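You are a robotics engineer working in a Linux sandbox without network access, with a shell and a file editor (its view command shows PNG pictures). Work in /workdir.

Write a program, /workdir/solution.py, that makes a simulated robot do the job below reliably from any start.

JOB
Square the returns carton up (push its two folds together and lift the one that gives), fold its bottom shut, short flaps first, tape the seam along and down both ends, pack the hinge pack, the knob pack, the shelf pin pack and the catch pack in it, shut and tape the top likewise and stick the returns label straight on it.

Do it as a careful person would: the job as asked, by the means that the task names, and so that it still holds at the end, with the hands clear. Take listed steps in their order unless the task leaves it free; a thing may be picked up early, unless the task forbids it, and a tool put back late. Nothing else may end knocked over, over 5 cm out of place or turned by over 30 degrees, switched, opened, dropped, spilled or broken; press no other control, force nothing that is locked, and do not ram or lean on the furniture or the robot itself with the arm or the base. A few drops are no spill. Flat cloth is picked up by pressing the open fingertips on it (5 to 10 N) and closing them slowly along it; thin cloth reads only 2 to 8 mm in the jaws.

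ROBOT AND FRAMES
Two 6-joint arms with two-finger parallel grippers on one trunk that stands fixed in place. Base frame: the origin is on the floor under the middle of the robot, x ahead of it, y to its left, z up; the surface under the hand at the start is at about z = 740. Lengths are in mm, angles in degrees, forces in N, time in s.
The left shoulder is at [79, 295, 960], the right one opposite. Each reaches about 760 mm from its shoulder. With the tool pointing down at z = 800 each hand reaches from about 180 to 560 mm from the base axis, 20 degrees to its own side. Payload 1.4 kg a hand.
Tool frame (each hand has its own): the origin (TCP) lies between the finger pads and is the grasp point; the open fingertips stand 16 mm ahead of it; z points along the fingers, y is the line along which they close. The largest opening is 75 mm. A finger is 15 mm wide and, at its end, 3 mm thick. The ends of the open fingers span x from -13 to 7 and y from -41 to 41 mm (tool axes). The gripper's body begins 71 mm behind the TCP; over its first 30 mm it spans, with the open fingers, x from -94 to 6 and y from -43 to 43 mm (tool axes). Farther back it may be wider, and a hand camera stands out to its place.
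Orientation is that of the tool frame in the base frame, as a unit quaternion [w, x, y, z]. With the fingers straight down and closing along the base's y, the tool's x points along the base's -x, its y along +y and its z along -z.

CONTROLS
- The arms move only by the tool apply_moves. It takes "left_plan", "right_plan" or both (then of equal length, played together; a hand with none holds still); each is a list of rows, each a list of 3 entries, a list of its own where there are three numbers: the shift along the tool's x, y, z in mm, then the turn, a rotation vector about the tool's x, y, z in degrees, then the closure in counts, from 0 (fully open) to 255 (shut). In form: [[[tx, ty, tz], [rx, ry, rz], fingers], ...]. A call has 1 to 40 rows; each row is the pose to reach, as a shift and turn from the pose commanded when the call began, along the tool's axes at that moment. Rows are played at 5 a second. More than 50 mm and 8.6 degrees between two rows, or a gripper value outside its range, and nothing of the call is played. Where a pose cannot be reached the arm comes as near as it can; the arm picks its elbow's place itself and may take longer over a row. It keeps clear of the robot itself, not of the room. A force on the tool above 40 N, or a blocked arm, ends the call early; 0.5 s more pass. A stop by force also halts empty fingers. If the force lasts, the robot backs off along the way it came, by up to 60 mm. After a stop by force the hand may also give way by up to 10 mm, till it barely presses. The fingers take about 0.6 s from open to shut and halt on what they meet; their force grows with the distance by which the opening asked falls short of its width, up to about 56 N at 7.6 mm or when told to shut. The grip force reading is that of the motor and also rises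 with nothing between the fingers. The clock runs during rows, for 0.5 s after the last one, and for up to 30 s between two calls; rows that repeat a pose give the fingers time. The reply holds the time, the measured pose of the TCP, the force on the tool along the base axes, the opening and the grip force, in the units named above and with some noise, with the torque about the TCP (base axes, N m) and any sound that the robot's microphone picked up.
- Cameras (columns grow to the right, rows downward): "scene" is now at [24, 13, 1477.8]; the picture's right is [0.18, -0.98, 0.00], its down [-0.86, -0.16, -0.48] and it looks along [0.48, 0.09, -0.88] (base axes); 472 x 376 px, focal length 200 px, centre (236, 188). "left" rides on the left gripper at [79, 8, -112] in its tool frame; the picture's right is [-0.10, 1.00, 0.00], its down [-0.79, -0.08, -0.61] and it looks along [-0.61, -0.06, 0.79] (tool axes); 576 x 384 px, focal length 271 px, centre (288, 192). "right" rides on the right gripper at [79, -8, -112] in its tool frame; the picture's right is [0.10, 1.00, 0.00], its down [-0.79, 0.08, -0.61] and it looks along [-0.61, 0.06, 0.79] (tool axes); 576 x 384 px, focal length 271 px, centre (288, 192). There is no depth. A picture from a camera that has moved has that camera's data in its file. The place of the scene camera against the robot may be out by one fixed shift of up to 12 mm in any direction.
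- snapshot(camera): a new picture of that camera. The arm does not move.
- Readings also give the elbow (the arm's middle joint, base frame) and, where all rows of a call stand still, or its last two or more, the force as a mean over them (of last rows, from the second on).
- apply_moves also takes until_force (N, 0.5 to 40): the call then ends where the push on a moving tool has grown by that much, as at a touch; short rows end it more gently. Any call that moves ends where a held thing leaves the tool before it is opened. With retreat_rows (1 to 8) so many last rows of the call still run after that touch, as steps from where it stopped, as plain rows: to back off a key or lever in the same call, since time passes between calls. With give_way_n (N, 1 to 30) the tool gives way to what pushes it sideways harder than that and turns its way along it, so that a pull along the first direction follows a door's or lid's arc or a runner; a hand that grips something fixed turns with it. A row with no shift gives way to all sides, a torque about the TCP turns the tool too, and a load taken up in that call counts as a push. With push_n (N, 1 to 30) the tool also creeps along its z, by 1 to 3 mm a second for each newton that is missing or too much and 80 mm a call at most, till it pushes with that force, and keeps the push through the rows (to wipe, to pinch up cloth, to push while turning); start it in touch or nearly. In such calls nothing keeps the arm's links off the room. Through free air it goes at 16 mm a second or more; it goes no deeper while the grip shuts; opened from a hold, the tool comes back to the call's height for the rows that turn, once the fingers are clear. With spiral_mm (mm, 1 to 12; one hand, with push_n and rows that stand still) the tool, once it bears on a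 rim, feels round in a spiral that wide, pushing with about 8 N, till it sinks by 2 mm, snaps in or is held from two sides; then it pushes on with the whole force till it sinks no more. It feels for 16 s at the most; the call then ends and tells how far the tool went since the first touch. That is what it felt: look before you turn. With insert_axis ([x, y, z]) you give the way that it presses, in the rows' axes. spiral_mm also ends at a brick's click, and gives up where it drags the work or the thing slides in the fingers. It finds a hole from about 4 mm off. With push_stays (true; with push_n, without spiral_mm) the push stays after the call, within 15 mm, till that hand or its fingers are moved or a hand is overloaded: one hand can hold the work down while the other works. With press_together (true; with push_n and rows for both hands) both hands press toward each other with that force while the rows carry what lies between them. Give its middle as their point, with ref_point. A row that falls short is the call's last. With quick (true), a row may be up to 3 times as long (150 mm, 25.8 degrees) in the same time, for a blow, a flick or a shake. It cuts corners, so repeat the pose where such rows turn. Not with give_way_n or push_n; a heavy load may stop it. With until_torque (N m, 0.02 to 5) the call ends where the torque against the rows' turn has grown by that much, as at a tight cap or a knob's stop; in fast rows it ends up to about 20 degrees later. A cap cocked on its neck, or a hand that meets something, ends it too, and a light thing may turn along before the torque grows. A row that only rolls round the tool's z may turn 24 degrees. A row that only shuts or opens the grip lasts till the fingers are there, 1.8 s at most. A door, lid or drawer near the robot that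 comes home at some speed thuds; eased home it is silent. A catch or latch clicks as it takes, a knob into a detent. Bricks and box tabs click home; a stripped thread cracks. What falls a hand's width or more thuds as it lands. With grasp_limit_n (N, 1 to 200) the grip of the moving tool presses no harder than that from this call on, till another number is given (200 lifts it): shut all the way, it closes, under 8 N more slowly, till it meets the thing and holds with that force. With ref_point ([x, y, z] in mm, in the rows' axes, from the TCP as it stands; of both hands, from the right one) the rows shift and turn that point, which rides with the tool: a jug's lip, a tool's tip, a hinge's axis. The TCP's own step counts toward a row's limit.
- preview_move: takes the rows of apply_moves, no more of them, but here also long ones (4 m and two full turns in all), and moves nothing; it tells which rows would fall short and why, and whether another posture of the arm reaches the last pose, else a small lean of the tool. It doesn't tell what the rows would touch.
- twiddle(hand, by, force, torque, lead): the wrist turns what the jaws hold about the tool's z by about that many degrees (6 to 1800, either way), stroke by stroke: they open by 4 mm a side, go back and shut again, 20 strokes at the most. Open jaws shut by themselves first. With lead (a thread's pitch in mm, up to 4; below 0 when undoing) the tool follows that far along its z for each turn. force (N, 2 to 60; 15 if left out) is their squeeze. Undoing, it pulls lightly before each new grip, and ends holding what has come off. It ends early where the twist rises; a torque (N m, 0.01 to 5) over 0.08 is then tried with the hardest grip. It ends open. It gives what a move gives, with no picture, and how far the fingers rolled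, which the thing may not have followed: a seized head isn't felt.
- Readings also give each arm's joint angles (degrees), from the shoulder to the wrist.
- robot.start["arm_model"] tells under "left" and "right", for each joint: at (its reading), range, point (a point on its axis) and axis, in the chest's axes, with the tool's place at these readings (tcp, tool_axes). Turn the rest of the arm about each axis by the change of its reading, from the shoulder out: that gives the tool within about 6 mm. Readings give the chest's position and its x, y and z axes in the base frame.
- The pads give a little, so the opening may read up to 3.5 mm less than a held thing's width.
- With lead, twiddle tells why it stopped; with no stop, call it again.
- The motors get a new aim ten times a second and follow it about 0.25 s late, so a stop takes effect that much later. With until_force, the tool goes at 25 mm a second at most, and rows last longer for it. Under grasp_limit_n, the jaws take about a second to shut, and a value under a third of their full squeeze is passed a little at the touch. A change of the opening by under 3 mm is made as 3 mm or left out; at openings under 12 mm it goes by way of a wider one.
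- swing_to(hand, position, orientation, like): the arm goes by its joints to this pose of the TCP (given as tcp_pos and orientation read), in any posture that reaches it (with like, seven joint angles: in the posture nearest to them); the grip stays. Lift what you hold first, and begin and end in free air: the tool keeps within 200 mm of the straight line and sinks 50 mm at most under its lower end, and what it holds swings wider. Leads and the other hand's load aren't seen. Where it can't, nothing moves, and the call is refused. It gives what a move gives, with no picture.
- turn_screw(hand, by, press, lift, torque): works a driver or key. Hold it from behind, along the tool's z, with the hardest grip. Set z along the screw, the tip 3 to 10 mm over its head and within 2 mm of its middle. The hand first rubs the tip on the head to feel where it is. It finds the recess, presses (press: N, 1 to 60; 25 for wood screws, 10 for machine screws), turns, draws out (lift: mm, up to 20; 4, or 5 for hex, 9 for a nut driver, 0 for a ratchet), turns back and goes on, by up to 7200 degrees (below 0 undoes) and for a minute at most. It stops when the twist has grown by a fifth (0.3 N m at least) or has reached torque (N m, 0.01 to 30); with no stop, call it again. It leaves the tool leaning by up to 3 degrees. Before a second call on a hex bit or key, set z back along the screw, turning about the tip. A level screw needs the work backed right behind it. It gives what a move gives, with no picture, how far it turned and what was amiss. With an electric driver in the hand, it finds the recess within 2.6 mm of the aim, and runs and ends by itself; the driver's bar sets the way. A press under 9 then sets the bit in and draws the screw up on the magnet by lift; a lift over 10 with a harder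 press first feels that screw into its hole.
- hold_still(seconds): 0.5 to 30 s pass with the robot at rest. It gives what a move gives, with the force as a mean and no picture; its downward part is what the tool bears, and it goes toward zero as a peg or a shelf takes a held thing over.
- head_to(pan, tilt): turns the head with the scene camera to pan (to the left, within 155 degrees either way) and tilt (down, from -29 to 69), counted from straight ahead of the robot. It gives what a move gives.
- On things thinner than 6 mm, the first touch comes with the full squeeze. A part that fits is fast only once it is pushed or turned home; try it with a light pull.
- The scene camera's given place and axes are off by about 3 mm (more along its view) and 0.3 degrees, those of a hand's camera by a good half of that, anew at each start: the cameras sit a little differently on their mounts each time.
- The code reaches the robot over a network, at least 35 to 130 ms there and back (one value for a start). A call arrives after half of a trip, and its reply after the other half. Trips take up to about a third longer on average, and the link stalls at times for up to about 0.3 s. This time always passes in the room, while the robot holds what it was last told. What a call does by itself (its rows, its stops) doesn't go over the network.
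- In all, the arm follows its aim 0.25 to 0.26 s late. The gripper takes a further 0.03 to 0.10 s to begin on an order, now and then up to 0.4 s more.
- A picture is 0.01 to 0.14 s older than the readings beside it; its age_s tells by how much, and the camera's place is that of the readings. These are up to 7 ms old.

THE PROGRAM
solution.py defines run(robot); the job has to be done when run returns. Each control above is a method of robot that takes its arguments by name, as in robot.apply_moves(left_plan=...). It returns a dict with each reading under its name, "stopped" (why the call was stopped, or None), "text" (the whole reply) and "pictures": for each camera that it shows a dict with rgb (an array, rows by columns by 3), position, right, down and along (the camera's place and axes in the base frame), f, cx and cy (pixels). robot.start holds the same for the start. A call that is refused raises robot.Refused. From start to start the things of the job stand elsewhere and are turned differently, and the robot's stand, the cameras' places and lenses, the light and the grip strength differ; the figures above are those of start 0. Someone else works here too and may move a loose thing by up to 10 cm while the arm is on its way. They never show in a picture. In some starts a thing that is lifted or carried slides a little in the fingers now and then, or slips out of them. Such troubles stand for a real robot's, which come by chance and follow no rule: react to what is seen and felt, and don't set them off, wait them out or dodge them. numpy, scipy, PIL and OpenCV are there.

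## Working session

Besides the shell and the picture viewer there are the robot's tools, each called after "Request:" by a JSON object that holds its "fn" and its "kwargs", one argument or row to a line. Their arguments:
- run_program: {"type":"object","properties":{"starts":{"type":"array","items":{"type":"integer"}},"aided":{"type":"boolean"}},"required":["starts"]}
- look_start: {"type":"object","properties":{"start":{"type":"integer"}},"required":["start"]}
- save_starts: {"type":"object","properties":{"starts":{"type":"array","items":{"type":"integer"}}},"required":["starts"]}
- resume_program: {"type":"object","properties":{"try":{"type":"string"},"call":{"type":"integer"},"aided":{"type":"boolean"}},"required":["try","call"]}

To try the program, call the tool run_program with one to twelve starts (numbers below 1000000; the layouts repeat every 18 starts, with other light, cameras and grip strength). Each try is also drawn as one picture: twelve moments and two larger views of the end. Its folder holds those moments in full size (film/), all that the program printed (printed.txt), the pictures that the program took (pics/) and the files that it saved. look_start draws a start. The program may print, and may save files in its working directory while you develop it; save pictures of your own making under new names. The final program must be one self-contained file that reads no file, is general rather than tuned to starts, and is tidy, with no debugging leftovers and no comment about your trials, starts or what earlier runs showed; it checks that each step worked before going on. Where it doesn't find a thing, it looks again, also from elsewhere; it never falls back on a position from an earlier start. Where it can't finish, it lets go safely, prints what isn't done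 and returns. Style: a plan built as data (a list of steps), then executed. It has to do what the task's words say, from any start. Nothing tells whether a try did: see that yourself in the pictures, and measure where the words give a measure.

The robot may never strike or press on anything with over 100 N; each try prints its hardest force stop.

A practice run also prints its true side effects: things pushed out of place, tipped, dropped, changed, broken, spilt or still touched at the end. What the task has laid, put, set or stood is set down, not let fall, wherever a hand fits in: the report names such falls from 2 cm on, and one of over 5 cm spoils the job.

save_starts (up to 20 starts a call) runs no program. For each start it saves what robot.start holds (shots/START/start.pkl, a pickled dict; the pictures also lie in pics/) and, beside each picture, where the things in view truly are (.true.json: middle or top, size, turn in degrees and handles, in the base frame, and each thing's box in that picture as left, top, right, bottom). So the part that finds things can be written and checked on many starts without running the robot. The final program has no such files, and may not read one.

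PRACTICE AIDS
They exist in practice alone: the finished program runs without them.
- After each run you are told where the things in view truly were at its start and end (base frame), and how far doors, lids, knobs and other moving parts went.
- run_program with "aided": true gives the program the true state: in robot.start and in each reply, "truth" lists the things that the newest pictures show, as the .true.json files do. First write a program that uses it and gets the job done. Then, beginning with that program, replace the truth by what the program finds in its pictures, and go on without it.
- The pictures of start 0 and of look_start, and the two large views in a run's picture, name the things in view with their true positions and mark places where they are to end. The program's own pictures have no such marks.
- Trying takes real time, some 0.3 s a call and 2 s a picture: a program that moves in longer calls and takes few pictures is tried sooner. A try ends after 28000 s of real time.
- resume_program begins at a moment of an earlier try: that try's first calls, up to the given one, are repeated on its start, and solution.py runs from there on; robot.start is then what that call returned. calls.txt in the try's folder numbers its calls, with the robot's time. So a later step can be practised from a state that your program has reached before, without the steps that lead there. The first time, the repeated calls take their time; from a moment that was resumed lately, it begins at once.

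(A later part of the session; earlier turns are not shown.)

```bash
cd /workdir; cat src/f_see.py src/g_fit.py src/h_look.py
```

```text
from e_plan import *


# ---------------------------------------------------------------- pictures

DIRECTIONS = 12
OPPONENTS = np.float32([[0.33, 1.2, 0], [0.33, -1.2, 1], [0.33, 0, -1]])


def shades(rgb):
    return np.log(np.float32(rgb) + 12) @ OPPONENTS


def nudged(pose, change):
    """The pose after a shift and a turn along its own axes."""
    return pose @ Pose(change[:3], from_rotvec(change[3:]))


class Picture:
    """A picture, where its camera truly was, and which of its pixels the robot hides."""

    def __init__(self, shot, camera, rig):
        self.rgb, self.camera, self.f = shot["rgb"], camera, shot["f"]
        self.centre = vec(shot["cx"], shot["cy"]) - 0.5
        told = np.column_stack([shot["right"], shot["down"], shot["along"]])
        self.told = Pose(shot["position"], Rotation.from_matrix(told).as_matrix())
        self.hand = dict(zip(HANDS, rig.hands)).get(camera)
        if self.hand:
            self.q = self.hand.posture() - self.hand.offset
            self.mount = self.hand.nominal.forward(self.hand.q).inv() @ self.told
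        self.pose = nudged(self.hand.pose() @ self.mount if self.hand else self.told, rig.lenses[camera])
        self.tint = rig.tints[camera]
        self.clear = np.ones(self.rgb.shape[:2], np.uint8)
        self.hide(TRUNK[0].balls(60), 5)
        for hand in rig.hands:
            for balls in hand.arm.parts(hand.posture(), hand.gap):
                self.hide(balls, 3 if hand is self.hand else 10)

    def project(self, points):
        seen = (points - self.pose.p) @ self.pose.R
        return self.centre + self.f * seen[..., :2] / np.maximum(seen[..., 2:], 1e-3)

    def hide(self, balls, margin):
        ring = self.pose.R @ rot(Z, np.arange(0, 360, 45)) @ X
        points = (balls[:, None, :3] + ring * (1.1 * balls[:, None, 3:] + margin)).reshape(-1, 3)
        points = points[(points - self.pose.p) @ self.pose.R[:, 2] > 12]
        if len(points):
            cv2.fillConvexPoly(self.clear, cv2.convexHull(self.project(points).astype(np.int32)), 0)

    def read(self, image, pixels, smooth=cv2.INTER_LINEAR):
        """The image's values at the pixels, and zero beyond its edges."""
        flat = np.clip(pixels, -9, 9999).astype(np.float32).reshape(-1, 2)
        rows = np.resize(flat, (len(flat) // 1000 + 1, 1000, 2))
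        values = cv2.remap(image, rows, None, smooth).reshape(rows.size // 2, -1)[:len(flat)]
        return values.reshape(pixels.shape[:-1] + image.shape[2:])

    def shows(self, pixels):
        return self.read(self.clear, pixels, cv2.INTER_NEAREST) > 0

    def colours(self, points):
        """Brightness, redness and yellowness at the points, counted from the table's, and which points are shown."""
        pixels = self.project(points)
        return shades(self.read(self.rgb, pixels)) - self.tint, self.shows(pixels)

    def halved(self):
        small = copy.copy(self)
        vars(small).pop("edges", None), vars(small).pop("wide_edges", None)
        small.rgb, small.clear = cv2.pyrDown(self.rgb), self.clear[::2, ::2].copy()
        small.f, small.centre = self.f / 2, self.centre / 2
        return small

    def coarse(self, point, size):
        """The picture shrunk till a pixel covers about that size at the point."""
        return self.halved.coarse(point, size) if 1.5 * norm(point - self.pose.p) < size * self.f else self

    def edges(self):
        """Thin lines along the picture's edges: one image for each direction, one below the other."""
        colours = np.sqrt(np.float32(self.rgb) + 20) @ OPPONENTS
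        across, along = np.mgrid[-5:6, -5:6][::-1]
        lines = []
        for angle in np.arange(DIRECTIONS) * 180 / DIRECTIONS:
            u, v = across * cosd(angle) + along * sind(angle), along * cosd(angle) - across * sind(angle)
            bell = np.exp(-u * u / 1.3 - v * v / 8)
            step = cv2.transform(cv2.filter2D(colours, -1, u * bell / (u * u * bell).sum()) ** 2, np.ones((1, 3)))
            step = np.log1p(step / (3 * np.median(step[::5, ::5]) + 1e-3))
            ridge = np.exp(-u * u / 8 - v * v / 1.3)
            lines.append(np.clip((step - cv2.filter2D(step, -1, ridge / ridge.sum())) * 250, 0, 255).astype(np.uint8))
        return np.vstack(lines)

    def wide_edges(self):
        """The same lines widened, counted from their mean, and zero where the robot is."""
        wide = cv2.GaussianBlur(cv2.dilate(self.edges, np.ones((2, 2))), (0, 0), 0.8).reshape(DIRECTIONS, *self.clear.shape)
        return ((wide - np.float32(wide.mean())) * self.clear / 2).astype(np.int16)


# ---------------------------------------------------------------- finding the arms' and cameras' errors

CELL, PATCH = 1.5, 44
MAP = np.stack(np.meshgrid(np.arange(130, 790, CELL), np.arange(-800, 560, CELL), TABLE, indexing="ij"), -1)[:, :, 0]


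def blurred(image, sigma, mask):
    return cv2.GaussianBlur(image * mask, (0, 0), sigma) / (cv2.GaussianBlur(mask, (0, 0), sigma) + 1e-4)


def grain(picture):
    """A map of the table's faint grain as the picture shows it; zero where it shows something else."""
    pixels = picture.project(MAP)
    shade = picture.read(np.log(picture.rgb.mean(axis=2, dtype=np.float32) + 10), pixels, cv2.INTER_CUBIC)
    steep = norm(MAP - picture.pose.p) < 2.6 * (picture.pose.p[2] - TABLE)
    mask = cv2.erode(np.float32(picture.shows(pixels) & steep), np.ones((5, 5)))
    for _ in range(2):
        detail = (blurred(shade, 0.8, mask) - blurred(shade, 4, mask)) * mask
        mask = mask * cv2.erode(np.float32(np.abs(detail) < 0.07), np.ones((7, 7)))
    return detail * mask / np.sqrt(blurred(detail ** 2, 8, mask) + 2e-5)


def matches(first, second, reach):
    """Patches of one map that are found in the other: both places, and how sharply each direction is fixed."""
    both = cv2.blur(np.float32(first != 0), (PATCH, PATCH)) * cv2.blur(np.float32(second != 0), (PATCH, PATCH))
    edge = PATCH // 2 + reach
    for row, column in np.argwhere(both[edge:-edge:24, edge:-edge:24] > 0.4) * 24 + edge:
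        patch = first[row - PATCH // 2:row + PATCH // 2, column - PATCH // 2:column + PATCH // 2]
        fit = cv2.matchTemplate(second[row - edge:row + edge, column - edge:column + edge], patch, cv2.TM_CCORR)
        fit /= PATCH ** 2
        a, b = np.unravel_index(fit.argmax(), fit.shape)
        if fit[a, b] < 0.25 or not (0 < a < 2 * reach and 0 < b < 2 * reach):
            continue
        top = fit[a - 1:a + 2, b - 1:b + 2]
        skew = (top[0, 2] + top[2, 0] - top[0, 0] - top[2, 2]) / 4
        bend = np.array([[top[:, 1] @ (-1, 2, -1), skew], [skew, top[1] @ (-1, 2, -1)]])
        if np.linalg.eigvalsh(bend)[0] > 1e-3:
            shift = np.linalg.solve(bend, vec(top[2, 1] - top[0, 1], top[1, 2] - top[1, 0]) / 2) + (a, b) - reach
            yield MAP[row, column], MAP[row, column] + CELL * vec(*shift, 0), np.linalg.cholesky(bend)


def calibrate(rig, pictures, covers):
    """Finds the errors of the trunk, arms and cameras with which the pictures agree on the table's bare grain."""
    bare = clearance(dots(MAP)[..., None, :], covers) > 32
    bases = [hand.arm.base for hand in rig.hands]
    lens, base, joints = [1.5] * 3 + [0.17] * 3, [4, 2, 1] + [0.2] * 3, [1, 1, 1, 1.5, 1.5, 2]
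    spread = np.array([[0, 0, 1, 0.1, 0.2, 0.8], [7] * 3 + [0.35] * 3] + [lens, base, joints] * 2
                      + [[0.05, 0.08, 0.06, 0.12, 0.12, 0.15]] * len(pictures))

    def poses(x):
        """Sets the errors in the rig, and returns where the cameras were by them."""
        trunk, rig.lenses["scene"], *errors = x.reshape(-1, 6) * spread
        for k, hand in enumerate(rig.hands):
            rig.lenses[hand.name], shift, hand.offset = errors[3 * k:3 * k + 3]
            hand.arm.base = nudged(Pose(960 * Z), trunk) @ nudged(bases[k] - 960 * Z, shift)
        return [nudged(p.hand.arm.forward(p.q + p.hand.offset + play) @ p.mount if p.hand else p.told,
                       rig.lenses[p.camera]) for p, play in zip(pictures, errors[6:])]

    def misfit(x):
        found = poses(x)
        seen = Pose([pose.p for pose in found], [pose.R for pose in found])[pairs]
        ways = spin(seen.R, rays)
        spots = seen.p[..., :2] + ways[..., :2] / ways[..., 2:] * (TABLE - seen.p[..., 2:])
        return ((spots[:, :1] - spots[:, 1:]) @ sharpness).ravel() * 5

    x = np.zeros(spread.size)
    for reach, scales in ((28, (30, 15, 8, 4, 3)), (12, (6, 3, 2)), (5, (2, 1.5, 1))):
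        maps = [grain(picture) * bare for picture in pictures]
        pairs, rays, sharpness = map(np.array, zip(*[
            ((i, j), (pictures[i].pose.inv() @ a, pictures[j].pose.inv() @ b), sharp)
            for i, j in itertools.combinations(range(len(maps)), 2) for a, b, sharp in matches(maps[i], maps[j], reach)]))
        start, before = x, misfit(x)
        slope = np.column_stack([misfit(x + 0.01 * step) - before for step in np.eye(len(x))]) / 0.01
        for scale in np.repeat(scales, 4):
            off = norm((before + slope @ (x - start)).reshape(-1, 2))
            weighted = slope.T * np.repeat(0.3 / (1 + (off / scale) ** 2) ** 2, 2)
            x = np.linalg.solve(weighted @ slope + np.eye(len(x)), weighted @ (slope @ start - before))
        for picture, pose in zip(pictures, poses(x)):
            picture.pose = pose
    for hand in rig.hands:
        hand.aim.pose = hand.pose()
from f_see import *


# ---------------------------------------------------------------- fitting shapes to pictures

@functools.cache
def prism(half, sides):
    """A block's faces (normals, distances), and points on its edges with the edges' directions and faces."""
    turns = np.arange(sides) * 360 / sides
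    normals = np.vstack([rot(Z, turns) @ X, Z, -Z])
    corners = rot(Z, turns + 180 / sides) @ X / cosd(180 / sides) * half
    up = Z * half[2]
    edges = [(corners[k] - up, corners[k] + up, k, (k + 1) % sides) for k in range(sides)]
    edges += [(corners[k - 1] + end * up, corners[k] + end * up, k, face)
              for k in range(sides) for end, face in ((1, sides), (-1, sides + 1))]
    marks = [(a + (b - a) * (k + 0.5) / count, unit(b - a), faces) for a, b, *faces in edges
             for count in [round(norm(b - a) / 9)] for k in range(count)]
    reach = (np.vstack([corners + up, corners - up]) @ normals.T).max(axis=0)
    return normals, reach, *map(np.array, zip(*marks))


def hidden(points, eye, block):
    """Whether the block lies between the eye and each point."""
    normals, reach = prism(tuple(block.half), block.sides)[:2]
    back = block.pose.inv()
    start, end = normals @ (back @ eye) - reach + 0.4, (back @ points) @ normals.T - reach + 0.4
    cut = start / (start - end + 1e-9)
    return np.where(start > end, cut, 0).max(axis=1) < np.where(start > end, 1, np.minimum(cut, 1)).min(axis=1)


def outline(blocks, picture, screens=()):
    """Points on the blocks' edges that the picture can show, the edges' directions, and each point's block."""
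    found = []
    for k, block in enumerate(blocks):
        normals, reach, points, ways, faces = prism(tuple(block.half), block.sides)
        facing = (normals @ (block.pose.inv() @ picture.pose.p) > reach)[faces]
        sharp = (normals[faces[:, 0]] * normals[faces[:, 1]]).sum(axis=1) < 0.5
        keep = (facing.sum(axis=1) == 1) | facing.all(axis=1) & sharp
        found.append((block.pose @ points[keep], ways[keep] @ block.pose.R.T, np.full(keep.sum(), k)))
    points, ways, owners = map(np.concatenate, zip(*found))
    keep = (points - picture.pose.p) @ picture.pose.R[:, 2] > 30
    for block in [*blocks, *screens]:
        keep[keep] = ~hidden(points[keep], picture.pose.p, block)
    points, ways = points[keep], ways[keep]
    along = picture.project(points + ways) - picture.project(points)
    return points, unit(along[:, ::-1] * (1, -1) + 1e-9), owners[keep]


def layers(across):
    """Which of a picture's edge images holds the edges that are square to each direction."""
    return np.round(heading(across) * DIRECTIONS / 180).astype(int) % DIRECTIONS


def search(blocks, picture, shifts, screens):
    """How much better than chance the picture shows the blocks' edges after each of the shifts along y and x."""
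    points, across, _ = outline(blocks, picture, screens)
    every = slice(None, None, 1 + len(points) // 150)
    lens = np.array([picture.f * X, picture.f * Y, Z]) + np.outer((*picture.centre, 0), Z)
    step, total = shifts[1] - shifts[0], np.zeros((len(shifts),) * 2, np.float32)
    for point, layer in zip(points[every], layers(across[every])):
        mapping = lens @ picture.pose.R.T @ np.column_stack([X * step, Y * step, point + shifts[0] * (X + Y) - picture.pose.p])
        total += cv2.warpPerspective(picture.wide_edges[layer], mapping, total.shape, flags=cv2.WARP_INVERSE_MAP)
    return total / (127 * (len(points[every]) + 10))


def refine(shape, spread, pictures, screens=(), widths=(5, 3, 1.5)):
    """Finds the numbers x, which are zero to within spread, with which the blocks shape(x) lie on the pictures' edges.

    Returns them, the share of the edges that is seen where it should be, and how well each number is fixed."""
    spread = np.array(spread, float)
    x, offsets = 0 * spread, np.linspace(-3, 3, 37)
    for width in widths:
        blocks = shape(x)
        moves = [[b.pose @ a.pose.inv() for a, b in zip(blocks, shape(x + 0.1 * step))] for step in np.eye(len(x))]
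        moves = Pose([[move.p for move in row] for row in moves], [[move.R for move in row] for row in moves])
        slopes, strengths = [], []
        for picture in pictures:
            picture = picture.coarse(blocks[0].pose.p, width / 2)
            points, across, owners = outline(blocks, picture, screens)
            pixels = picture.project(points)
            size = np.hypot(0.6, width * picture.f / norm(points - picture.pose.p))[:, None]
            probes = pixels[:, None] + across[:, None] * (size * offsets)[..., None]
            shown = picture.shows(probes)
            strength = picture.read(picture.edges, probes + np.outer(layers(across), (0, len(picture.rgb)))[:, None])
            slope = ((picture.project(moves[:, owners] @ points) - pixels) * across).sum(axis=-1).T / 0.1
            slopes.append((slope / size)[shown[:, 12:25].all(axis=1)])
            strengths.append(((strength / 255) ** 2 * shown * size)[shown[:, 12:25].all(axis=1)])
        slopes, strengths = np.vstack(slopes), np.vstack(strengths)
        change = 0 * x
        for _ in range(12):
            votes = strengths * np.exp(-0.5 * (offsets - (slopes @ change)[:, None]) ** 2)
            votes /= votes.sum(axis=1, keepdims=True) + 1
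            firmness = 0.3 * slopes.T * votes.sum(axis=1) @ slopes + np.diag(spread ** -2.0)
            change = np.linalg.solve(firmness, 0.3 * slopes.T @ votes @ offsets - x / spread ** 2)
        x = x + change
    return x, votes.sum() / (len(votes) + 5), np.sqrt(np.diag(np.linalg.inv(firmness)))


def likeness(picture, points, colour):
    """How nearly the picture shows the colour at each point, and which points it shows."""
    found, shown = picture.colours(points)
    return np.exp(-(((found - colour) / (0.7, 0.16, 0.16)) ** 2).sum(axis=-1)) * shown, shown


def peaks(score, count):
    """The rows and columns of the highest summits."""
    summits = np.where(score == ndimage.maximum_filter(score, 11), score, -np.inf)
    return np.unravel_index(np.argsort(-summits, axis=None)[:count], score.shape)


def spots_of(thing, pictures, table, others, count):
    """The places on the table, clear of the other blocks, that show most of the thing's colour."""
    places = MAP[::4, ::4] + Z * ((thing.pose @ thing.mark)[2] - TABLE)
    found, shown = np.sum([likeness(picture, places, thing.colour) for picture in pictures], axis=0)
    free = (clearance(dots(places)[..., None, :], others) > 10) & (table.gaps(dots(MAP[::4, ::4])) < 1)
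    score = cv2.GaussianBlur(found / (shown + 0.5) * free, (0, 0), min(12, norm(thing.parts[0].half) / 16)) * free
    return places[peaks(score, count)]


def best_views(thing, pictures, count):
    points = np.vstack([block.balls(50)[:, :3] for block in thing.looks()])
    return sorted(pictures, key=lambda p: -p.shows(p.project(points)).mean() ** 2 * np.sqrt(
        p.f / max(300, norm(p.pose.p - thing.pose.p))))[:count]


def fit(thing, pictures, screens):
    """The thing moved onto the edges near it, and how surely the pictures show it there."""
    x, share, _ = refine(lambda x: thing.changed(x).looks(), thing.spread, pictures, screens)
    thing = thing.changed(x)
    if thing.colour:
        points = thing.balls(12)[:, :3]
        found, shown = np.sum([likeness(picture, points, thing.colour) for picture in pictures], axis=(0, 2))
        share *= min(1, 0.3 + found / (shown + 1) / 0.04)
    return thing, share


def hunt(thing, pictures, screens, spots, reach, views=3):
    """Looks for the thing with its mark within reach of one of the spots."""
    size = max(norm(block.pose.p - thing.pose @ thing.mark) + norm(block.half) for block in thing.looks())
    step, turn = 3.0 if size < 150 else 5.0, thing.turn
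    shifts, options = np.arange(-reach, reach + 1, step), []
    for spot in spots:
        mark = vec(*spot[:2], (thing.pose @ thing.mark)[2])
        chosen = [picture.coarse(mark, step) for picture in
                  best_views(thing.at(placed(thing.mark, mark, thing.pose.R)), pictures, views)]
        for angle in np.linspace(-turn, turn, 1 + 2 * math.ceil(math.radians(turn) * size / (2.5 * step))):
            twin = thing.at(placed(thing.mark, mark, rot(Z, angle) @ thing.pose.R))
            score = sum(search(twin.looks(), picture, shifts, screens) for picture in chosen)
            options += [(score[row, column], twin.at(twin.pose + (shifts[column], shifts[row], 0)))
                        for row, column in zip(*peaks(score, 3))]
    tried = []
    for _, twin in sorted(options, key=lambda option: -option[0]):
        if len(tried) < 3 + len(spots) and all(max(twin.pose.distance(other.pose)) > 15 for other in tried):
            tried.append(twin)
    return max((fit(twin, best_views(twin, pictures, 2 * views), screens) for twin in tried), key=lambda option: option[1])
from g_fit import *


# ---------------------------------------------------------------- looking

# Postures from which the hands' cameras see the table in overlapping views, with all joints well apart.
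VIEWS = {"left": [(57, 29, 93, 76, 126, 49), (-7, -35, 135, 50, 63, 75), (-7, -32, 146, 46, 55, 90),
                  (38, 39, 102, -21, 42, 96), (40, 49, 55, 70, 40, -2), (50, 46, 63, 70, 110, -85),
                  (52, 7, 135, -21, 99, -103)],
         "right": [(38, 35, 75, 48, 44, 33), (-50, 6, 148, 22, 20, 102), (-84, -2, 137, 21, 45, 107),
                   (15, 27, 97, 77, 137, 39), (78, -35, 145, 74, 150, -40), (42, 15, 116, 23, 75, -105),
                   (-8, 4, 111, 63, 80, -23)]}
CAMERA, SIGHT = vec(79, 0, -113), unit((-0.3, 0, 0.95))

PACKS = {"hinge pack": ((85, 52, 40), (-0.6, -0.41, -0.52)), "knob pack": ((70, 50, 38), (-0.6, -0.55, 0)),
         "shelf pin pack": ((80, 45, 30), (-0.6, 0.6, -0.16)), "catch pack": ((65, 50, 35), (-0.5, 0.39, 0.27))}


class Unseen(Thing):
    """The space that the hands keep out of while the things on the table are not known."""
    parts = [box((450, 0, 780), (600, 1800, 76)), box((630, -150, 873), (200, 700, 280)),
             box((400, 450, 1100), (1200, 100, 900))]


class Eyes(Bench):
    """Finds the things and keeps track of them."""

    def __init__(self, robot):
        super().__init__(robot)
        self.table, self.leaflet = Table("table", Pose(Z * TABLE)), Leaflet("leaflet", level(0, 0, TABLE + 133, -90))
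        self.carton, self.feeder = Carton("carton"), Feeder("label feeder", Pose(Z * (TABLE + 37)))
        self.gun = Gun("tape gun", Pose(Z * (TABLE + 29)))
        self.packs = {name: Pack(name, *looks) for name, looks in PACKS.items()}

    def picture(self, camera):
        return Picture(self.take(self.robot.snapshot(camera=camera))["pictures"][camera], camera, self)

    def pictures_of(self, thing):
        """New pictures from the scene camera and from each hand's camera that has the thing in view."""
        rays = [hand.pose().inv() @ thing.balls(60)[:, :3] - CAMERA for hand in self.hands]
        return [self.picture("scene")] + [self.picture(hand.name) for hand, ray in zip(self.hands, rays)
                                          if np.mean((unit(ray) @ SIGHT > 0.8) & (norm(ray) < 520)) > 0.15]

    def screens(self, thing):
        return [block for other in self.things if other not in (thing, self.table) for block in other.looks()]

    def aside(self, *hands):
        """Takes the hands high up, out of the scene camera's view."""
        for hand in hands or self.hands:
            pose = hand.arm.forward(vec(0, -30, 75, 60, 90, 0))
            if max(hand.aim.pose.distance(pose)) > 5:
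                self.travel(hand, pose, rest=0)

    def tour(self):
        """Pictures of the whole table from the hands' cameras, and last from the scene camera."""
        pictures, unseen = [], Unseen("unseen", Pose())
        self.things.append(unseen)
        self.aside(self.right)
        for hand in self.hands:
            for view in VIEWS[hand.name]:
                pose = hand.arm.forward(vec(*view))
                if clearance(hand.outline(pose, 75), self.blocks()) > 4:
                    self.travel(hand, pose, None if hand.thing else 75)
                    pictures.append(self.picture(hand.name))
            self.aside(hand)
        self.things.remove(unseen)
        return pictures + [self.picture("scene")]

    def find(self, thing, pictures):
        """Searches the whole table for the thing. True if the pictures surely show it."""
        others = self.screens(thing)
        if thing.colour:
            spots = spots_of(thing, pictures, self.table.looks()[0], others, 3)
            found, share = hunt(thing, pictures, others, spots, 20 + 0.6 * norm(thing.parts[0].half))
        else:
            found, share = hunt(thing, pictures[-1:], others, [(500, -180)], 300)
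            found, share = fit(found, best_views(found, pictures, 6), others)
        return self.accept(thing, found, share, pictures)

    def accept(self, thing, found, share, pictures):
        if share > thing.sure:
            vars(thing).update(vars(found))
        return share > thing.sure

    def survey(self):
        self.robot.head_to(pan=-10, tilt=62)
        self.things = []
        pictures = self.tour()
        for camera, tint in self.tints.items():
            seen = [picture.colours(MAP[40:300:6, 120:780:6]) for picture in pictures if picture.camera == camera]
            tint += np.median(np.vstack([colours[shown] for colours, shown in seen]), axis=0)
        self.find(self.carton, pictures[-1:])
        calibrate(self, pictures, self.carton.blocks())
        for thing in (self.table, self.carton, self.leaflet, self.feeder, self.gun, *self.packs.values()):
            if not self.find(thing, pictures):
                raise Failure(f"the {thing.name} is not to be seen")
            self.things.append(thing)

    def glance(self, thing):
        """Corrects the thing's pose from new pictures, with the hands where they are. True if it is seen."""
        pictures = self.pictures_of(thing)
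        return self.accept(thing, *fit(thing, pictures, self.screens(thing)), pictures)

    def look(self, thing):
        """Finds the thing anew: at its place, near it, and at last from elsewhere. Returns how it has moved."""
        before, pictures, screens = thing.pose, self.pictures_of(thing), self.screens(thing)
        if not (self.accept(thing, *fit(thing, pictures, screens), pictures)
                or self.accept(thing, *hunt(thing, pictures, screens, [thing.pose @ thing.mark], 125), pictures)):
            self.aside()
            if not (self.find(thing, [self.picture("scene")]) or self.find(thing, self.tour())):
                raise Failure(f"the {thing.name} is not to be seen")
            raise Moved(f"the {thing.name} had to be looked for")
        return thing.pose @ before.inv()

    def confirm(self, thing, *poses):
        """The poses, which were planned for the thing, adjusted to where it is now."""
        before = thing.pose
        change = self.look(thing)
        shift, turn = before.distance(thing.pose)
        if shift > 12 or turn > 8:
            raise Moved(f"the {thing.name} has moved")
        return [change @ pose for pose in poses]

    def check_grip(self, hand):
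        """Finds how the held thing sits in the jaws. Returns by how many mm and degrees it has slipped."""
        thing, tool, before = hand.thing, hand.pose(), hand.grip
        pictures, screens = self.pictures_of(thing), self.screens(thing)
        options = []
        for along, out, pitch in [(0, 0, 0), *itertools.product((-12, 0, 12), (0, 12), (-16, 0, 16))]:
            def held(x):
                return thing.at(nudged(tool, x + (along, 0, out, 0, pitch, 0)) @ before.inv())

            x, share, _ = refine(lambda x: held(x).looks(), (8, 3, 8, 2, 8, 3), pictures, screens, (8, 5, 3, 1.5))
            options.append((share, held(x)))
            if share > 0.75:
                break
        share, found = max(options, key=lambda option: option[0])
        if self.accept(thing, found, share, pictures):
            hand.hold(thing, thing.pose.inv() @ tool)
        return before.distance(hand.grip)
```

```bash
cd /workdir; sed -n 1,360p src/i_steps.py
```

```text
from h_look import *


# ---------------------------------------------------------------- the steps of the job

def leaning(toward, deg, side):
    """The tool points down, its tip leaning toward a direction; the fingers close along side."""
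    return axes(-Z * cosd(deg) + unit(toward) * sind(deg), side)


def attitudes():
    """Tool orientations all over the lower hemisphere and a little beyond."""
    ways = [(lean, swing, roll) for lean in range(0, 101, 10)
            for swing in np.linspace(0, 360, max(1, round(30 * sind(lean))), endpoint=False)
            for roll in range(0, 360, 15)]
    lean, swing, roll = np.array(ways).T
    return rot(Z, swing) @ rot(Y, -lean) @ rot(Z, roll - swing) @ DOWN


ATTITUDES = attitudes()
RAMP, RAMP_POINT = unit((1, 0, 1)), vec(-31, 0, -6)
TIP_CORNERS = np.array([(x, y, 16.0) for x in (-8, 7) for y in (-3, 3)])


def touching(spot, normal, R):
    """Tool poses that put the shut fingertips on a spot of a face."""
    depth = -(((TIP_CORNERS - TIP) @ np.swapaxes(R, -1, -2)) @ normal).min(axis=-1)
    return placed(TIP, spot + depth[..., None] * normal, R)


def slant(R, normal):
    """The angle between the fingers and the way into a face."""
    return np.degrees(np.arccos(np.clip(-R[..., 2] @ normal, -1, 1)))


FINGER_EDGES = np.vstack([line((a, y * 3, 16), (b, y * 14, -20), 13) for a, b in ((-8, -45), (7, 9)) for y in (1, -1)])


def press(flap, angle, reach=58.0):
    """Poses, their costs and the force with which shut fingers push on a flap's face, or hook over its edge."""
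    points = (FINGER_EDGES - TIP) @ np.swapaxes(flap.R.T @ ATTITUDES, -1, -2)
    over = points[..., 0] < Carton.FLAP - reach
    depth = -np.where(over, points[..., 2], 0).min(axis=1)
    good = (depth < 28) & (slant(ATTITUDES, flap.R[:, 2]) < 115)
    R, depth = ATTITUDES[good], depth[good]
    poses = placed(TIP, flap @ (vec(reach, 0, 2) + depth[:, None] * Z), R)
    force = -flap.R[:, 2] * np.interp(angle, (0, 40), (100, 320)) / reach
    return poses, slant(R, flap.R[:, 2]) ** 2 / 400, force


def wedge(flap, angle):
    """The same for the slanted backs of the fingers bearing down on its edge, which pins the carton to the table."""
    inward = flap.R[:, 0] * sind(angle) - flap.R[:, 2] * cosd(angle)
    ramp, best = ATTITUDES @ RAMP, min(22, 72 - angle)
    slope = atan2d(ramp[:, 2], ramp @ inward)
    good = (np.abs(slope - best) < 10) & (ramp @ inward > 0.6)
    R, ramp, slope = ATTITUDES[good], ramp[good], slope[good, None]
    normal = Z * cosd(slope) - inward * sind(slope)
    edge = flap @ (X * Carton.FLAP) + Z * Carton.FLAP * (1 - cosd(min(angle, 0)))
    lift = 9 * np.abs((R[..., 1] * normal).sum(-1, keepdims=True)) + 1
    cost = (slope[:, 0] - best) ** 2 / 20 + 20 * (ramp @ flap.R[:, 1]) ** 2 + 20 * R[:, 2, 1] ** 2
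    return placed(RAMP_POINT, edge + normal * lift, R), cost, inward * 1.6 - Z * 3.5


def rest_angle(folded):
    """Where a flap springs back to."""
    return 0.65 * (folded - 15)


def fold_stop(off, up=0, force=0):
    """The left fingers as a stop for the flat carton's fold that stays down, in the frame of the table under it."""
    back = vec(-1, -3, 16)
    return Way(placed(back, (-190 - off, 0, 0.5 + up), leaning(X, 35, -X)), 0, X * force, back)


def fold_lift(angle, off=0, up=0, force=0, down=0):
    """The right fingers as they push the other fold and lift it through the angle."""
    edge, spot = vec(-1, 7.5, 16), vec(30 + off + 160 * cosd(angle), 0, 3.5 + up + 160 * sind(angle))
    push = -force * vec(cosd(0.42 * angle), 0, sind(0.42 * angle)) - Z * down
    return Way(placed(edge, spot, leaning(-X, np.interp(angle, (20, 88), (35, 15)), -X)), 9, push, edge)


def gun_grip(facing, lean):
    """The tool's pose on the gun's handle, with the camera toward the roll or away from it."""
    return Pose(vec(-68, -18.5, -2) + np.multiply.outer(facing, 16 * X), rot(Y, -lean) @ rot(Z, 180 * facing) @ DOWN)


WORK_GRIP = gun_grip(1, 5)


def at_roller(s, z, tilt):
    """The gun's pose on the carton that has the roller at s along the seam and at height z, the handle tilted ahead."""
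    return placed(Gun.ROLLER, (s, 0, z), rot(Y, -tilt) @ np.column_stack([-Z, X, -Y]))


# Where each pack goes (along and across the seam), the end it is held by, the tool's lean on it, and its tilt.
SLOTS = {"hinge pack": (56, 40, -1, 12, 24), "knob pack": (-34, 43, 1, -7, 24),
         "shelf pin pack": (57, -23, -1, 13, 0), "catch pack": (-28, -23, 1, -4, -2)}


WORK_SPACE = box((420, -200, 800), (300, 500, 300))
FLAT = box((0, 0, 12), (384, 268, 0)).balls(20)


class Job(Eyes):
    home = None

    def crowding(self, balls, *without):
        """The cost of each set of balls for coming close to the things on the table."""
        return strain(90, clearance(balls, self.blocks(self.table, *without)) - 4)

    def overhang(self, points):
        """The cost of each point for lying near the table's edge."""
        top = self.table.looks()[0]
        return strain(90, (top.half - np.abs(top.pose.inv() @ points))[..., :2].min(axis=-1))

    # ------------------------------------------------------------ picking and placing

    def pick(self, hand, thing, pose):
        self.travel(hand, pose + Z * 60, min(75, thing.width + 28))
        pose, = self.confirm(thing, pose)
        self.go(hand, pose + Z * 60, pose + Z * 25, pose, step=11, rest=2)
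        self.go(hand, Way(gap=0), rest=3, grasp_limit_n=thing.squeeze)
        if abs(hand.gap + 2 - thing.width) > 6:
            raise Failure(f"the {hand.name} hand has missed the {thing.name}")
        thing.rest = thing.pose
        hand.hold(thing, thing.pose.inv() @ pose)
        self.go(hand, pose + Z * 20, pose + Z * 60, step=11, rest=2)
        return self.check_grip(hand)

    def release(self, hand, path):
        """Lowers the held thing along the path of tool poses, lets go of it, and goes back."""
        thing = hand.thing
        self.go(hand, *path[:-1], path[-1] + Z * 8, step=10, rest=1)
        hand.let_go()
        thing.pose = path[-1] @ hand.grip.inv()
        self.go(hand, path[-1], step=3, rest=2)
        self.go(hand, Way(gap=thing.width + 8 + 20 * (thing is self.gun)), rest=3, grasp_limit_n=200)
        self.go(hand, *path[-2::-1], step=14, rest=1)

    def put(self, hand, place):
        self.travel(hand, place @ hand.grip + Z * 55)
        self.check_grip(hand)
        self.release(hand, [place @ hand.grip + Z * 55, place @ hand.grip])

    # ------------------------------------------------------------ the tape gun

    def move_gun(self, places, cost):
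        """Lays the gun at the best of the places."""
        gun, best = self.gun, np.argsort(cost)[:60]
        index, facing, lean = grid(best, (0, 1), (0, 10, 20))
        index, grips = index.astype(int), gun_grip(facing, np.where(facing, 5, 25) + lean)
        stages = [Stage(poses @ grips, (cost[index] + lean / 5) / 2, self.blocks(gun), 50, shifts=[Z * 60])
                  for poses in (gun.pose, places[index])]
        hand, (start, end) = self.plan_grip(stages, "move the tape gun", [self.right])
        place = end @ start.inv() @ gun.pose
        self.pick(hand, gun, start)
        self.put(hand, place)
        self.look(gun)
        if max(gun.pose.distance(place)) > 15:
            raise Failure("the tape gun does not lie where it should")

    def park_gun(self):
        """Lays the gun clear of the work, and turned so that it can be taken up for taping."""
        gun = self.gun
        self.home = self.home or gun.pose
        x, y, yaw = grid(range(280, 600, 10), range(-720, -440, 10), range(-130, 71, 10))
        places = level(x, y, gun.pose.p[2], yaw)
        cost = self.overhang(places @ gun.balance + Z) + self.overhang(places @ gun.balance - 20 * X)
        cost += np.maximum(0, 130 - WORK_SPACE.gaps(carried(places, gun.at(Pose()).balls(60))).min(axis=1)) ** 2 / 400
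        cost = rate(self.right, [Stage(places @ WORK_GRIP, cost, self.blocks(gun), 50, shifts=[Z * 60],
                                       load=gun.at(WORK_GRIP.inv() + Z * -10).balls(60))])
        self.move_gun(places, cost)

    def return_gun(self):
        self.move_gun(self.home[None], np.zeros(1))

    # ------------------------------------------------------------ squaring

    def flat_place(self):
        """The frame of the table under the flat carton."""
        return level(*self.carton.pose.p[:2], TABLE, self.carton.pose.yaw)

    def squaring_place(self):
        now, carton = self.flat_place(), self.carton
        x, y, yaw = np.column_stack([(*now.p[:2], now.yaw), grid(range(380, 471, 10), range(-320, -139, 10), range(-102, -77, 4))])
        places = level(x, y, TABLE, yaw)
        cost = (x - 410) ** 2 / 200 + (y + 190) ** 2 / 600 + (yaw + 90) ** 2 / 30 + 6 * (np.arange(len(x)) > 0)
        cost += self.crowding(carried(places, FLAT), carton) + self.overhang(places @ (-70 * Y))
        for hand, ways in ((self.right, [fold_lift(2, 10, 10), fold_lift(86), fold_lift(136, 12)]),
                           (self.left, [fold_stop(14, 10), fold_stop(-12, 10), fold_stop(48, 160)])):
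            cost = rate(hand, [Stage(places @ way.pose, cost / 3, self.blocks(carton), way.gap) for way in ways], 600)
        if cost.min() >= 1e3:
            raise Failure("there is no room to square the carton up")
        return places[cost.argmin()]

    def slide_way(self, goal):
        """The flat carton's next place on its way to the goal, clear of the other things."""
        now = self.flat_place()
        x, y, yaw = np.column_stack([(*goal.p[:2], goal.yaw), grid(range(340, 481, 20), range(-320, -99, 20), now.yaw + np.arange(-45, 46, 15))])
        vias, cost = level(x, y, TABLE, yaw), np.zeros(len(x))
        wanted = min(12, clearance(carried(now, FLAT), self.blocks(self.table, self.carton)) - 1)
        for end in (now, goal):
            shift, turn = end.p - vias.p, wrap(end.yaw - yaw)
            cost += np.hypot(norm(shift), 2 * turn) + 10 * (norm(shift) > 1)
            for part in np.linspace(0, 1, 7)[:-1]:
                balls = carried(Pose(vias.p + part * shift, rot(Z, yaw + part * turn)), FLAT)
                cost += 30 * np.maximum(0, wanted - clearance(balls, self.blocks(self.table, self.carton)))
        cost[np.hypot(norm(vias.p - now.p), 2 * wrap(yaw - now.yaw)) < 25] += 1e4
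        via = vias[cost.argmin()] if cost.min() < 1e4 else goal
        return now.toward(via, min(1, 45 / (now.distance(via)[1] + 1e-6)))

    def slide(self, press=6.0):
        """Slides the flat carton under both hands' fingertips to where there is room to square it."""
        self.look(self.carton)
        for _ in range(7):
            now, goal = self.flat_place(), self.squaring_place()
            if max(now.distance(goal)) < 1:
                return
            end = self.slide_way(goal)
            frames = [now.toward(end, part) for part in np.linspace(0, 1, 4)]
            across = frames[1].R.T @ Y
            spot = across / np.abs(across / (150, 100, 1)).max()
            R, paths = ATTITUDES[slant(ATTITUDES, Z) < 40], {}
            for hand in self.hands:
                stages = [Stage(touching(frame @ (12 * Z - hand.arm.side * spot), Z, R), slant(R, Z) ** 2 / 300,
                                self.blocks(self.carton), shifts=[Z * 40]) for frame in frames]
                paths[hand] = self.plan(hand, stages, "slide the carton", smooth=4)
            for hand, path in paths.items():
                self.travel(hand, path[0] + Z * 40, 0, rest=1)
            self.confirm(self.carton)
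            self.move({hand: [path[0] + Z * 10, Way(path[0], push=-press * Z, at=TIP)] for hand, path in paths.items()},
                      step=8, rest=2)
            self.move({hand: [Way(pose, push=3 * unit((pose @ TIP) - (path[0] @ TIP)) - press * Z, at=TIP) for pose in path[1:]]
                       for hand, path in paths.items()}, step=8, rest=2)
            self.move({hand: [Way(path[-1]), path[-1] + Z * 50] for hand, path in paths.items()}, step=12, rest=1)
            self.carton.pose = end @ now.inv() @ self.carton.pose
            self.look(self.carton)
        raise Failure("the flat carton does not slide")

    def square(self, shift=12):
        """Pushes the two folds together, lifts the one that gives, and bends it beyond square so that it stays."""
        left, right, carton = self.left, self.right, self.carton

        def play(stops, lifts, **options):
            self.move({hand: [way.within(place) for way in ways] for hand, ways in ((left, stops), (right, lifts)) if ways},
                      **options)

        place = self.flat_place()
        self.travel(left, place @ fold_stop(12, 60).pose, 0, rest=0)
        self.travel(right, place @ fold_lift(2, 10, 60).pose, 9)
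        place, = self.confirm(carton, place)
        play([fold_stop(12, 25)], [fold_lift(2, 10, 25)], rest=2)
        play([fold_stop(12), fold_stop(-4), fold_stop(0, 0, 9)],
             [fold_lift(2, 10, -4), fold_lift(2, -4, -4), fold_lift(2, 0, -4, 9)], step=4, rest=2)
        for angle, force in ((8, 14), (8, 22), (14, 18), (25, 13), (40, 9), (55, 6), (70, 5), (86, 4)):
            play([fold_stop(0, 0, 0.9 * force)], [fold_lift(angle, 0, 0, force)], step=6, rest=1)
            self.watch(angle)
        play([fold_stop(-shift, 0, 3)] * 3,
             [fold_lift(86, shift, 0, 4), fold_lift(95, shift, -1, 3, 1), fold_lift(105, shift, -2, 2, 4)], step=10, rest=1)
        play([fold_stop(25 - shift, 5), fold_stop(60 - shift, 160), fold_stop(120 - shift, 200)], None)
        play(None, [fold_lift(angle, shift, -2, 0, 5) for angle in np.linspace(105, 136, 6)], step=8, rest=10)
        self.watch(136)
        play(None, [fold_lift(angle, shift, -1) for angle in np.linspace(136, 100, 7)]
             + [fold_lift(90, shift, 4), fold_lift(80, shift, 8), fold_lift(70, shift, 15), fold_lift(70, shift + 15, 60)],
             step=10, rest=1)
        carton.pose, carton.lean = place @ Pose((shift - 78, 0, 84), rot(X, 90)), 0
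        carton.spread = (8, 8, 5, 2, 12, 5, 5, 5, 5)
        self.look(carton)
        if abs(carton.lean) > 35:
            raise Failure("the carton has not stayed square")

    # ------------------------------------------------------------ turning and moving the carton

    def work_place(self, height):
        """Where the standing carton can be folded and taped."""
        x, y, yaw = grid(range(400, 451, 10), range(-220, -99, 10), range(-94, -69, 4))
        places = level(x, y, TABLE + height, yaw)
        cost = (x - 430) ** 2 / 100 + (y + 122) ** 2 / 300 + (yaw + 85) ** 2 / 20
        cost += self.crowding(carried(places, box((0, 15, 40 - height / 2), (260, 220, 80 + height)).balls(30)), self.carton)
        stations = (165, -14, 3), (126, 65, 3), (-10, 64, 30), (-80, 63, 84), (-126, -20, 85), (-175, 10, 40)
        stages = [Stage(places @ at_roller(*station) @ WORK_GRIP, cost / 6, self.blocks(self.carton, self.table), 20,
                        shifts=[-18 * X], load=self.gun.at(WORK_GRIP.inv()).balls(40)) for station in stations]
        return places[rate(self.right, stages, 600).argmin()]

    def stand_up(self):
        """Takes the lying carton by the flap on top of its bottom end and stands it with that end up.

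        Dragging it along its seam as it lands takes out what it leans."""
        carton, key, goal = self.carton, (1, Carton.LONG, 1), self.work_place(134)
        hinge = carton.pose.inv() @ carton.flap(*key).p
        start, end, yaw = carton.pose @ hinge, goal @ (hinge * (0, 1, 1)), carton.pose.yaw
        early = end + goal.R[:, 0] * np.clip(hinge[0] * 1.3, 0, 35)
        first, along, slew, side = grid((0, 10, 20, 30), range(-60, 61, 30), range(-70, 71, 10), (1, -1))
        path = [(start + Z * 8, 2, yaw, -first), (start + Z * 50, 17, yaw, -0.7 * first),
                (vec(*start[:2], TABLE + 250), 45, yaw, -0.4 * first - 3), (early + Z * 62, 72, goal.yaw, -6),
                (early + Z * 34, 85, goal.yaw, -6), (early + Z * 2, 90, goal.yaw, 15), (end + Z * 2, 90, goal.yaw, 15),
                (end, 90, goal.yaw, 0)]
        grips = placed(TIP, (Carton.FLAP - 24) * X + along[:, None] * Y, rot(Z, slew) @ axes(-X, side[:, None] * Z))
        stages = []
        for point, angle, turn, bend in path:
            twin = carton.at(placed(hinge, point, rot(Z, turn) @ rot(X, 90 - angle)))
            stages.append(Stage(twin.flap(*key, bend) @ grips, 0, self.blocks(carton) + twin.blocks(key)))
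        before = carton.pose.R[:, 2] * 40
        level_with = stages[0].poses + Z * (start[2] - stages[0].poses.p[:, 2:])
        stages.insert(0, Stage(level_with, first ** 2 / 60 + along ** 2 / 300 + slew ** 2 / 600, self.blocks(), 54,
                               shifts=[before]))
        stages.append(Stage(stages[-1].poses + Z * 60, 0, self.blocks(carton) + twin.blocks(), 40))
        self.aside()
        hand, poses = self.plan_grip(stages, "stand the carton up")
        self.travel(hand, poses[0] + before, 54)
        poses[:3] = self.confirm(carton, *poses[:3])
        self.go(hand, poses[0], step=12, rest=2)
        self.go(hand, Way(gap=24), Way(poses[1], 0), step=6, rest=4)
        self.watch("pinched")
        hand.weight, hand.weight_at = 1.9, np.zeros(3)
        self.go(hand, *poses[2:6], step=14, turn=5, rest=3)
        self.watch("up")
        hand.let_go()
        for pose in poses[6:9]:
            self.go(hand, pose, step=6, turn=4, rest=2)
            self.watch("down")
        self.go(hand, Way(gap=40), rest=4)
        self.go(hand, poses[9], step=15, rest=1)
        carton.pose, carton.lean = goal, carton.lean / 2
        carton.fold(Carton.SHORT, 0), carton.fold(Carton.LONG, 0)
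        self.look(carton)

    def plan_turn(self, goal, air=24.0, squeeze=12.0):
        """Paths on which the fingertips take the carton by its end walls and turn it a quarter on, to the goal.

        The left hand's two spread fingertips turn it; the right hand's shut ones are the pivot."""
        left, right, carton = self.left, self.right, self.carton
        start, axis, gap = carton.pose, vec(0, 0, -8), 50
        corners = start.inv() @ carton.balls(1000)[:, :3]
        frames = []
        for part, lifted in ((0, 0), (0, 1), (0.25, 1), (0.5, 1), (0.75, 1), (1, 1), (1, 0)):
            frame = start.toward(goal, part, axis)
            frames.append(frame + Z * (TABLE + air - (frame @ corners)[:, 2].min()) * lifted)
        if max(self.crowding(carton.at(frame).balls(), carton) for frame in frames[2:]) >= 1e3:
            raise Failure("there is no room to turn the carton over")
        scenes = [self.blocks(carton) + carton.at(frame).blocks() for frame in frames]

        def stages(sign, R, cost, gap, rigid):
            for k, (frame, blocks) in enumerate(zip(frames, scenes)):
                out, turned = sign * frame.R[:, 0], (frame.R if rigid else rot(Z, frame.yaw)) @ R
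                yield Stage(touching(frame @ (axis + X * sign * 114), out, turned), cost, blocks, gap,
                            shifts=[out * 25] * (k in (0, len(frames) - 1)))

        lean = np.arange(-45, 46, 5)
        drives = [list(stages(-1, rot(X, roll) @ axes(X, Y) @ rot(Y, lean), lean ** 2 / 100, gap, True))
                  for roll in range(0, 360, 15)]
        drive = self.plan(left, min(drives, key=lambda option: choose(left, option)[1]), "turn the carton over")
        R = rot(Z, -start.yaw) @ ATTITUDES
        R = R[slant(R, X) < 55]
        pivot = self.plan(right, list(stages(1, R, slant(R, X) ** 2 / 100, 0, False)), "turn the carton over", smooth=6)
        return {hand: [Way(pose, gap, -sign * squeeze * frame.R[:, 0], TIP) for pose, frame in zip(poses, frames)]
                for hand, poses, gap, sign in ((left, drive, gap, -1), (right, pivot, 0, 1))}

    def turn(self, goal):
```

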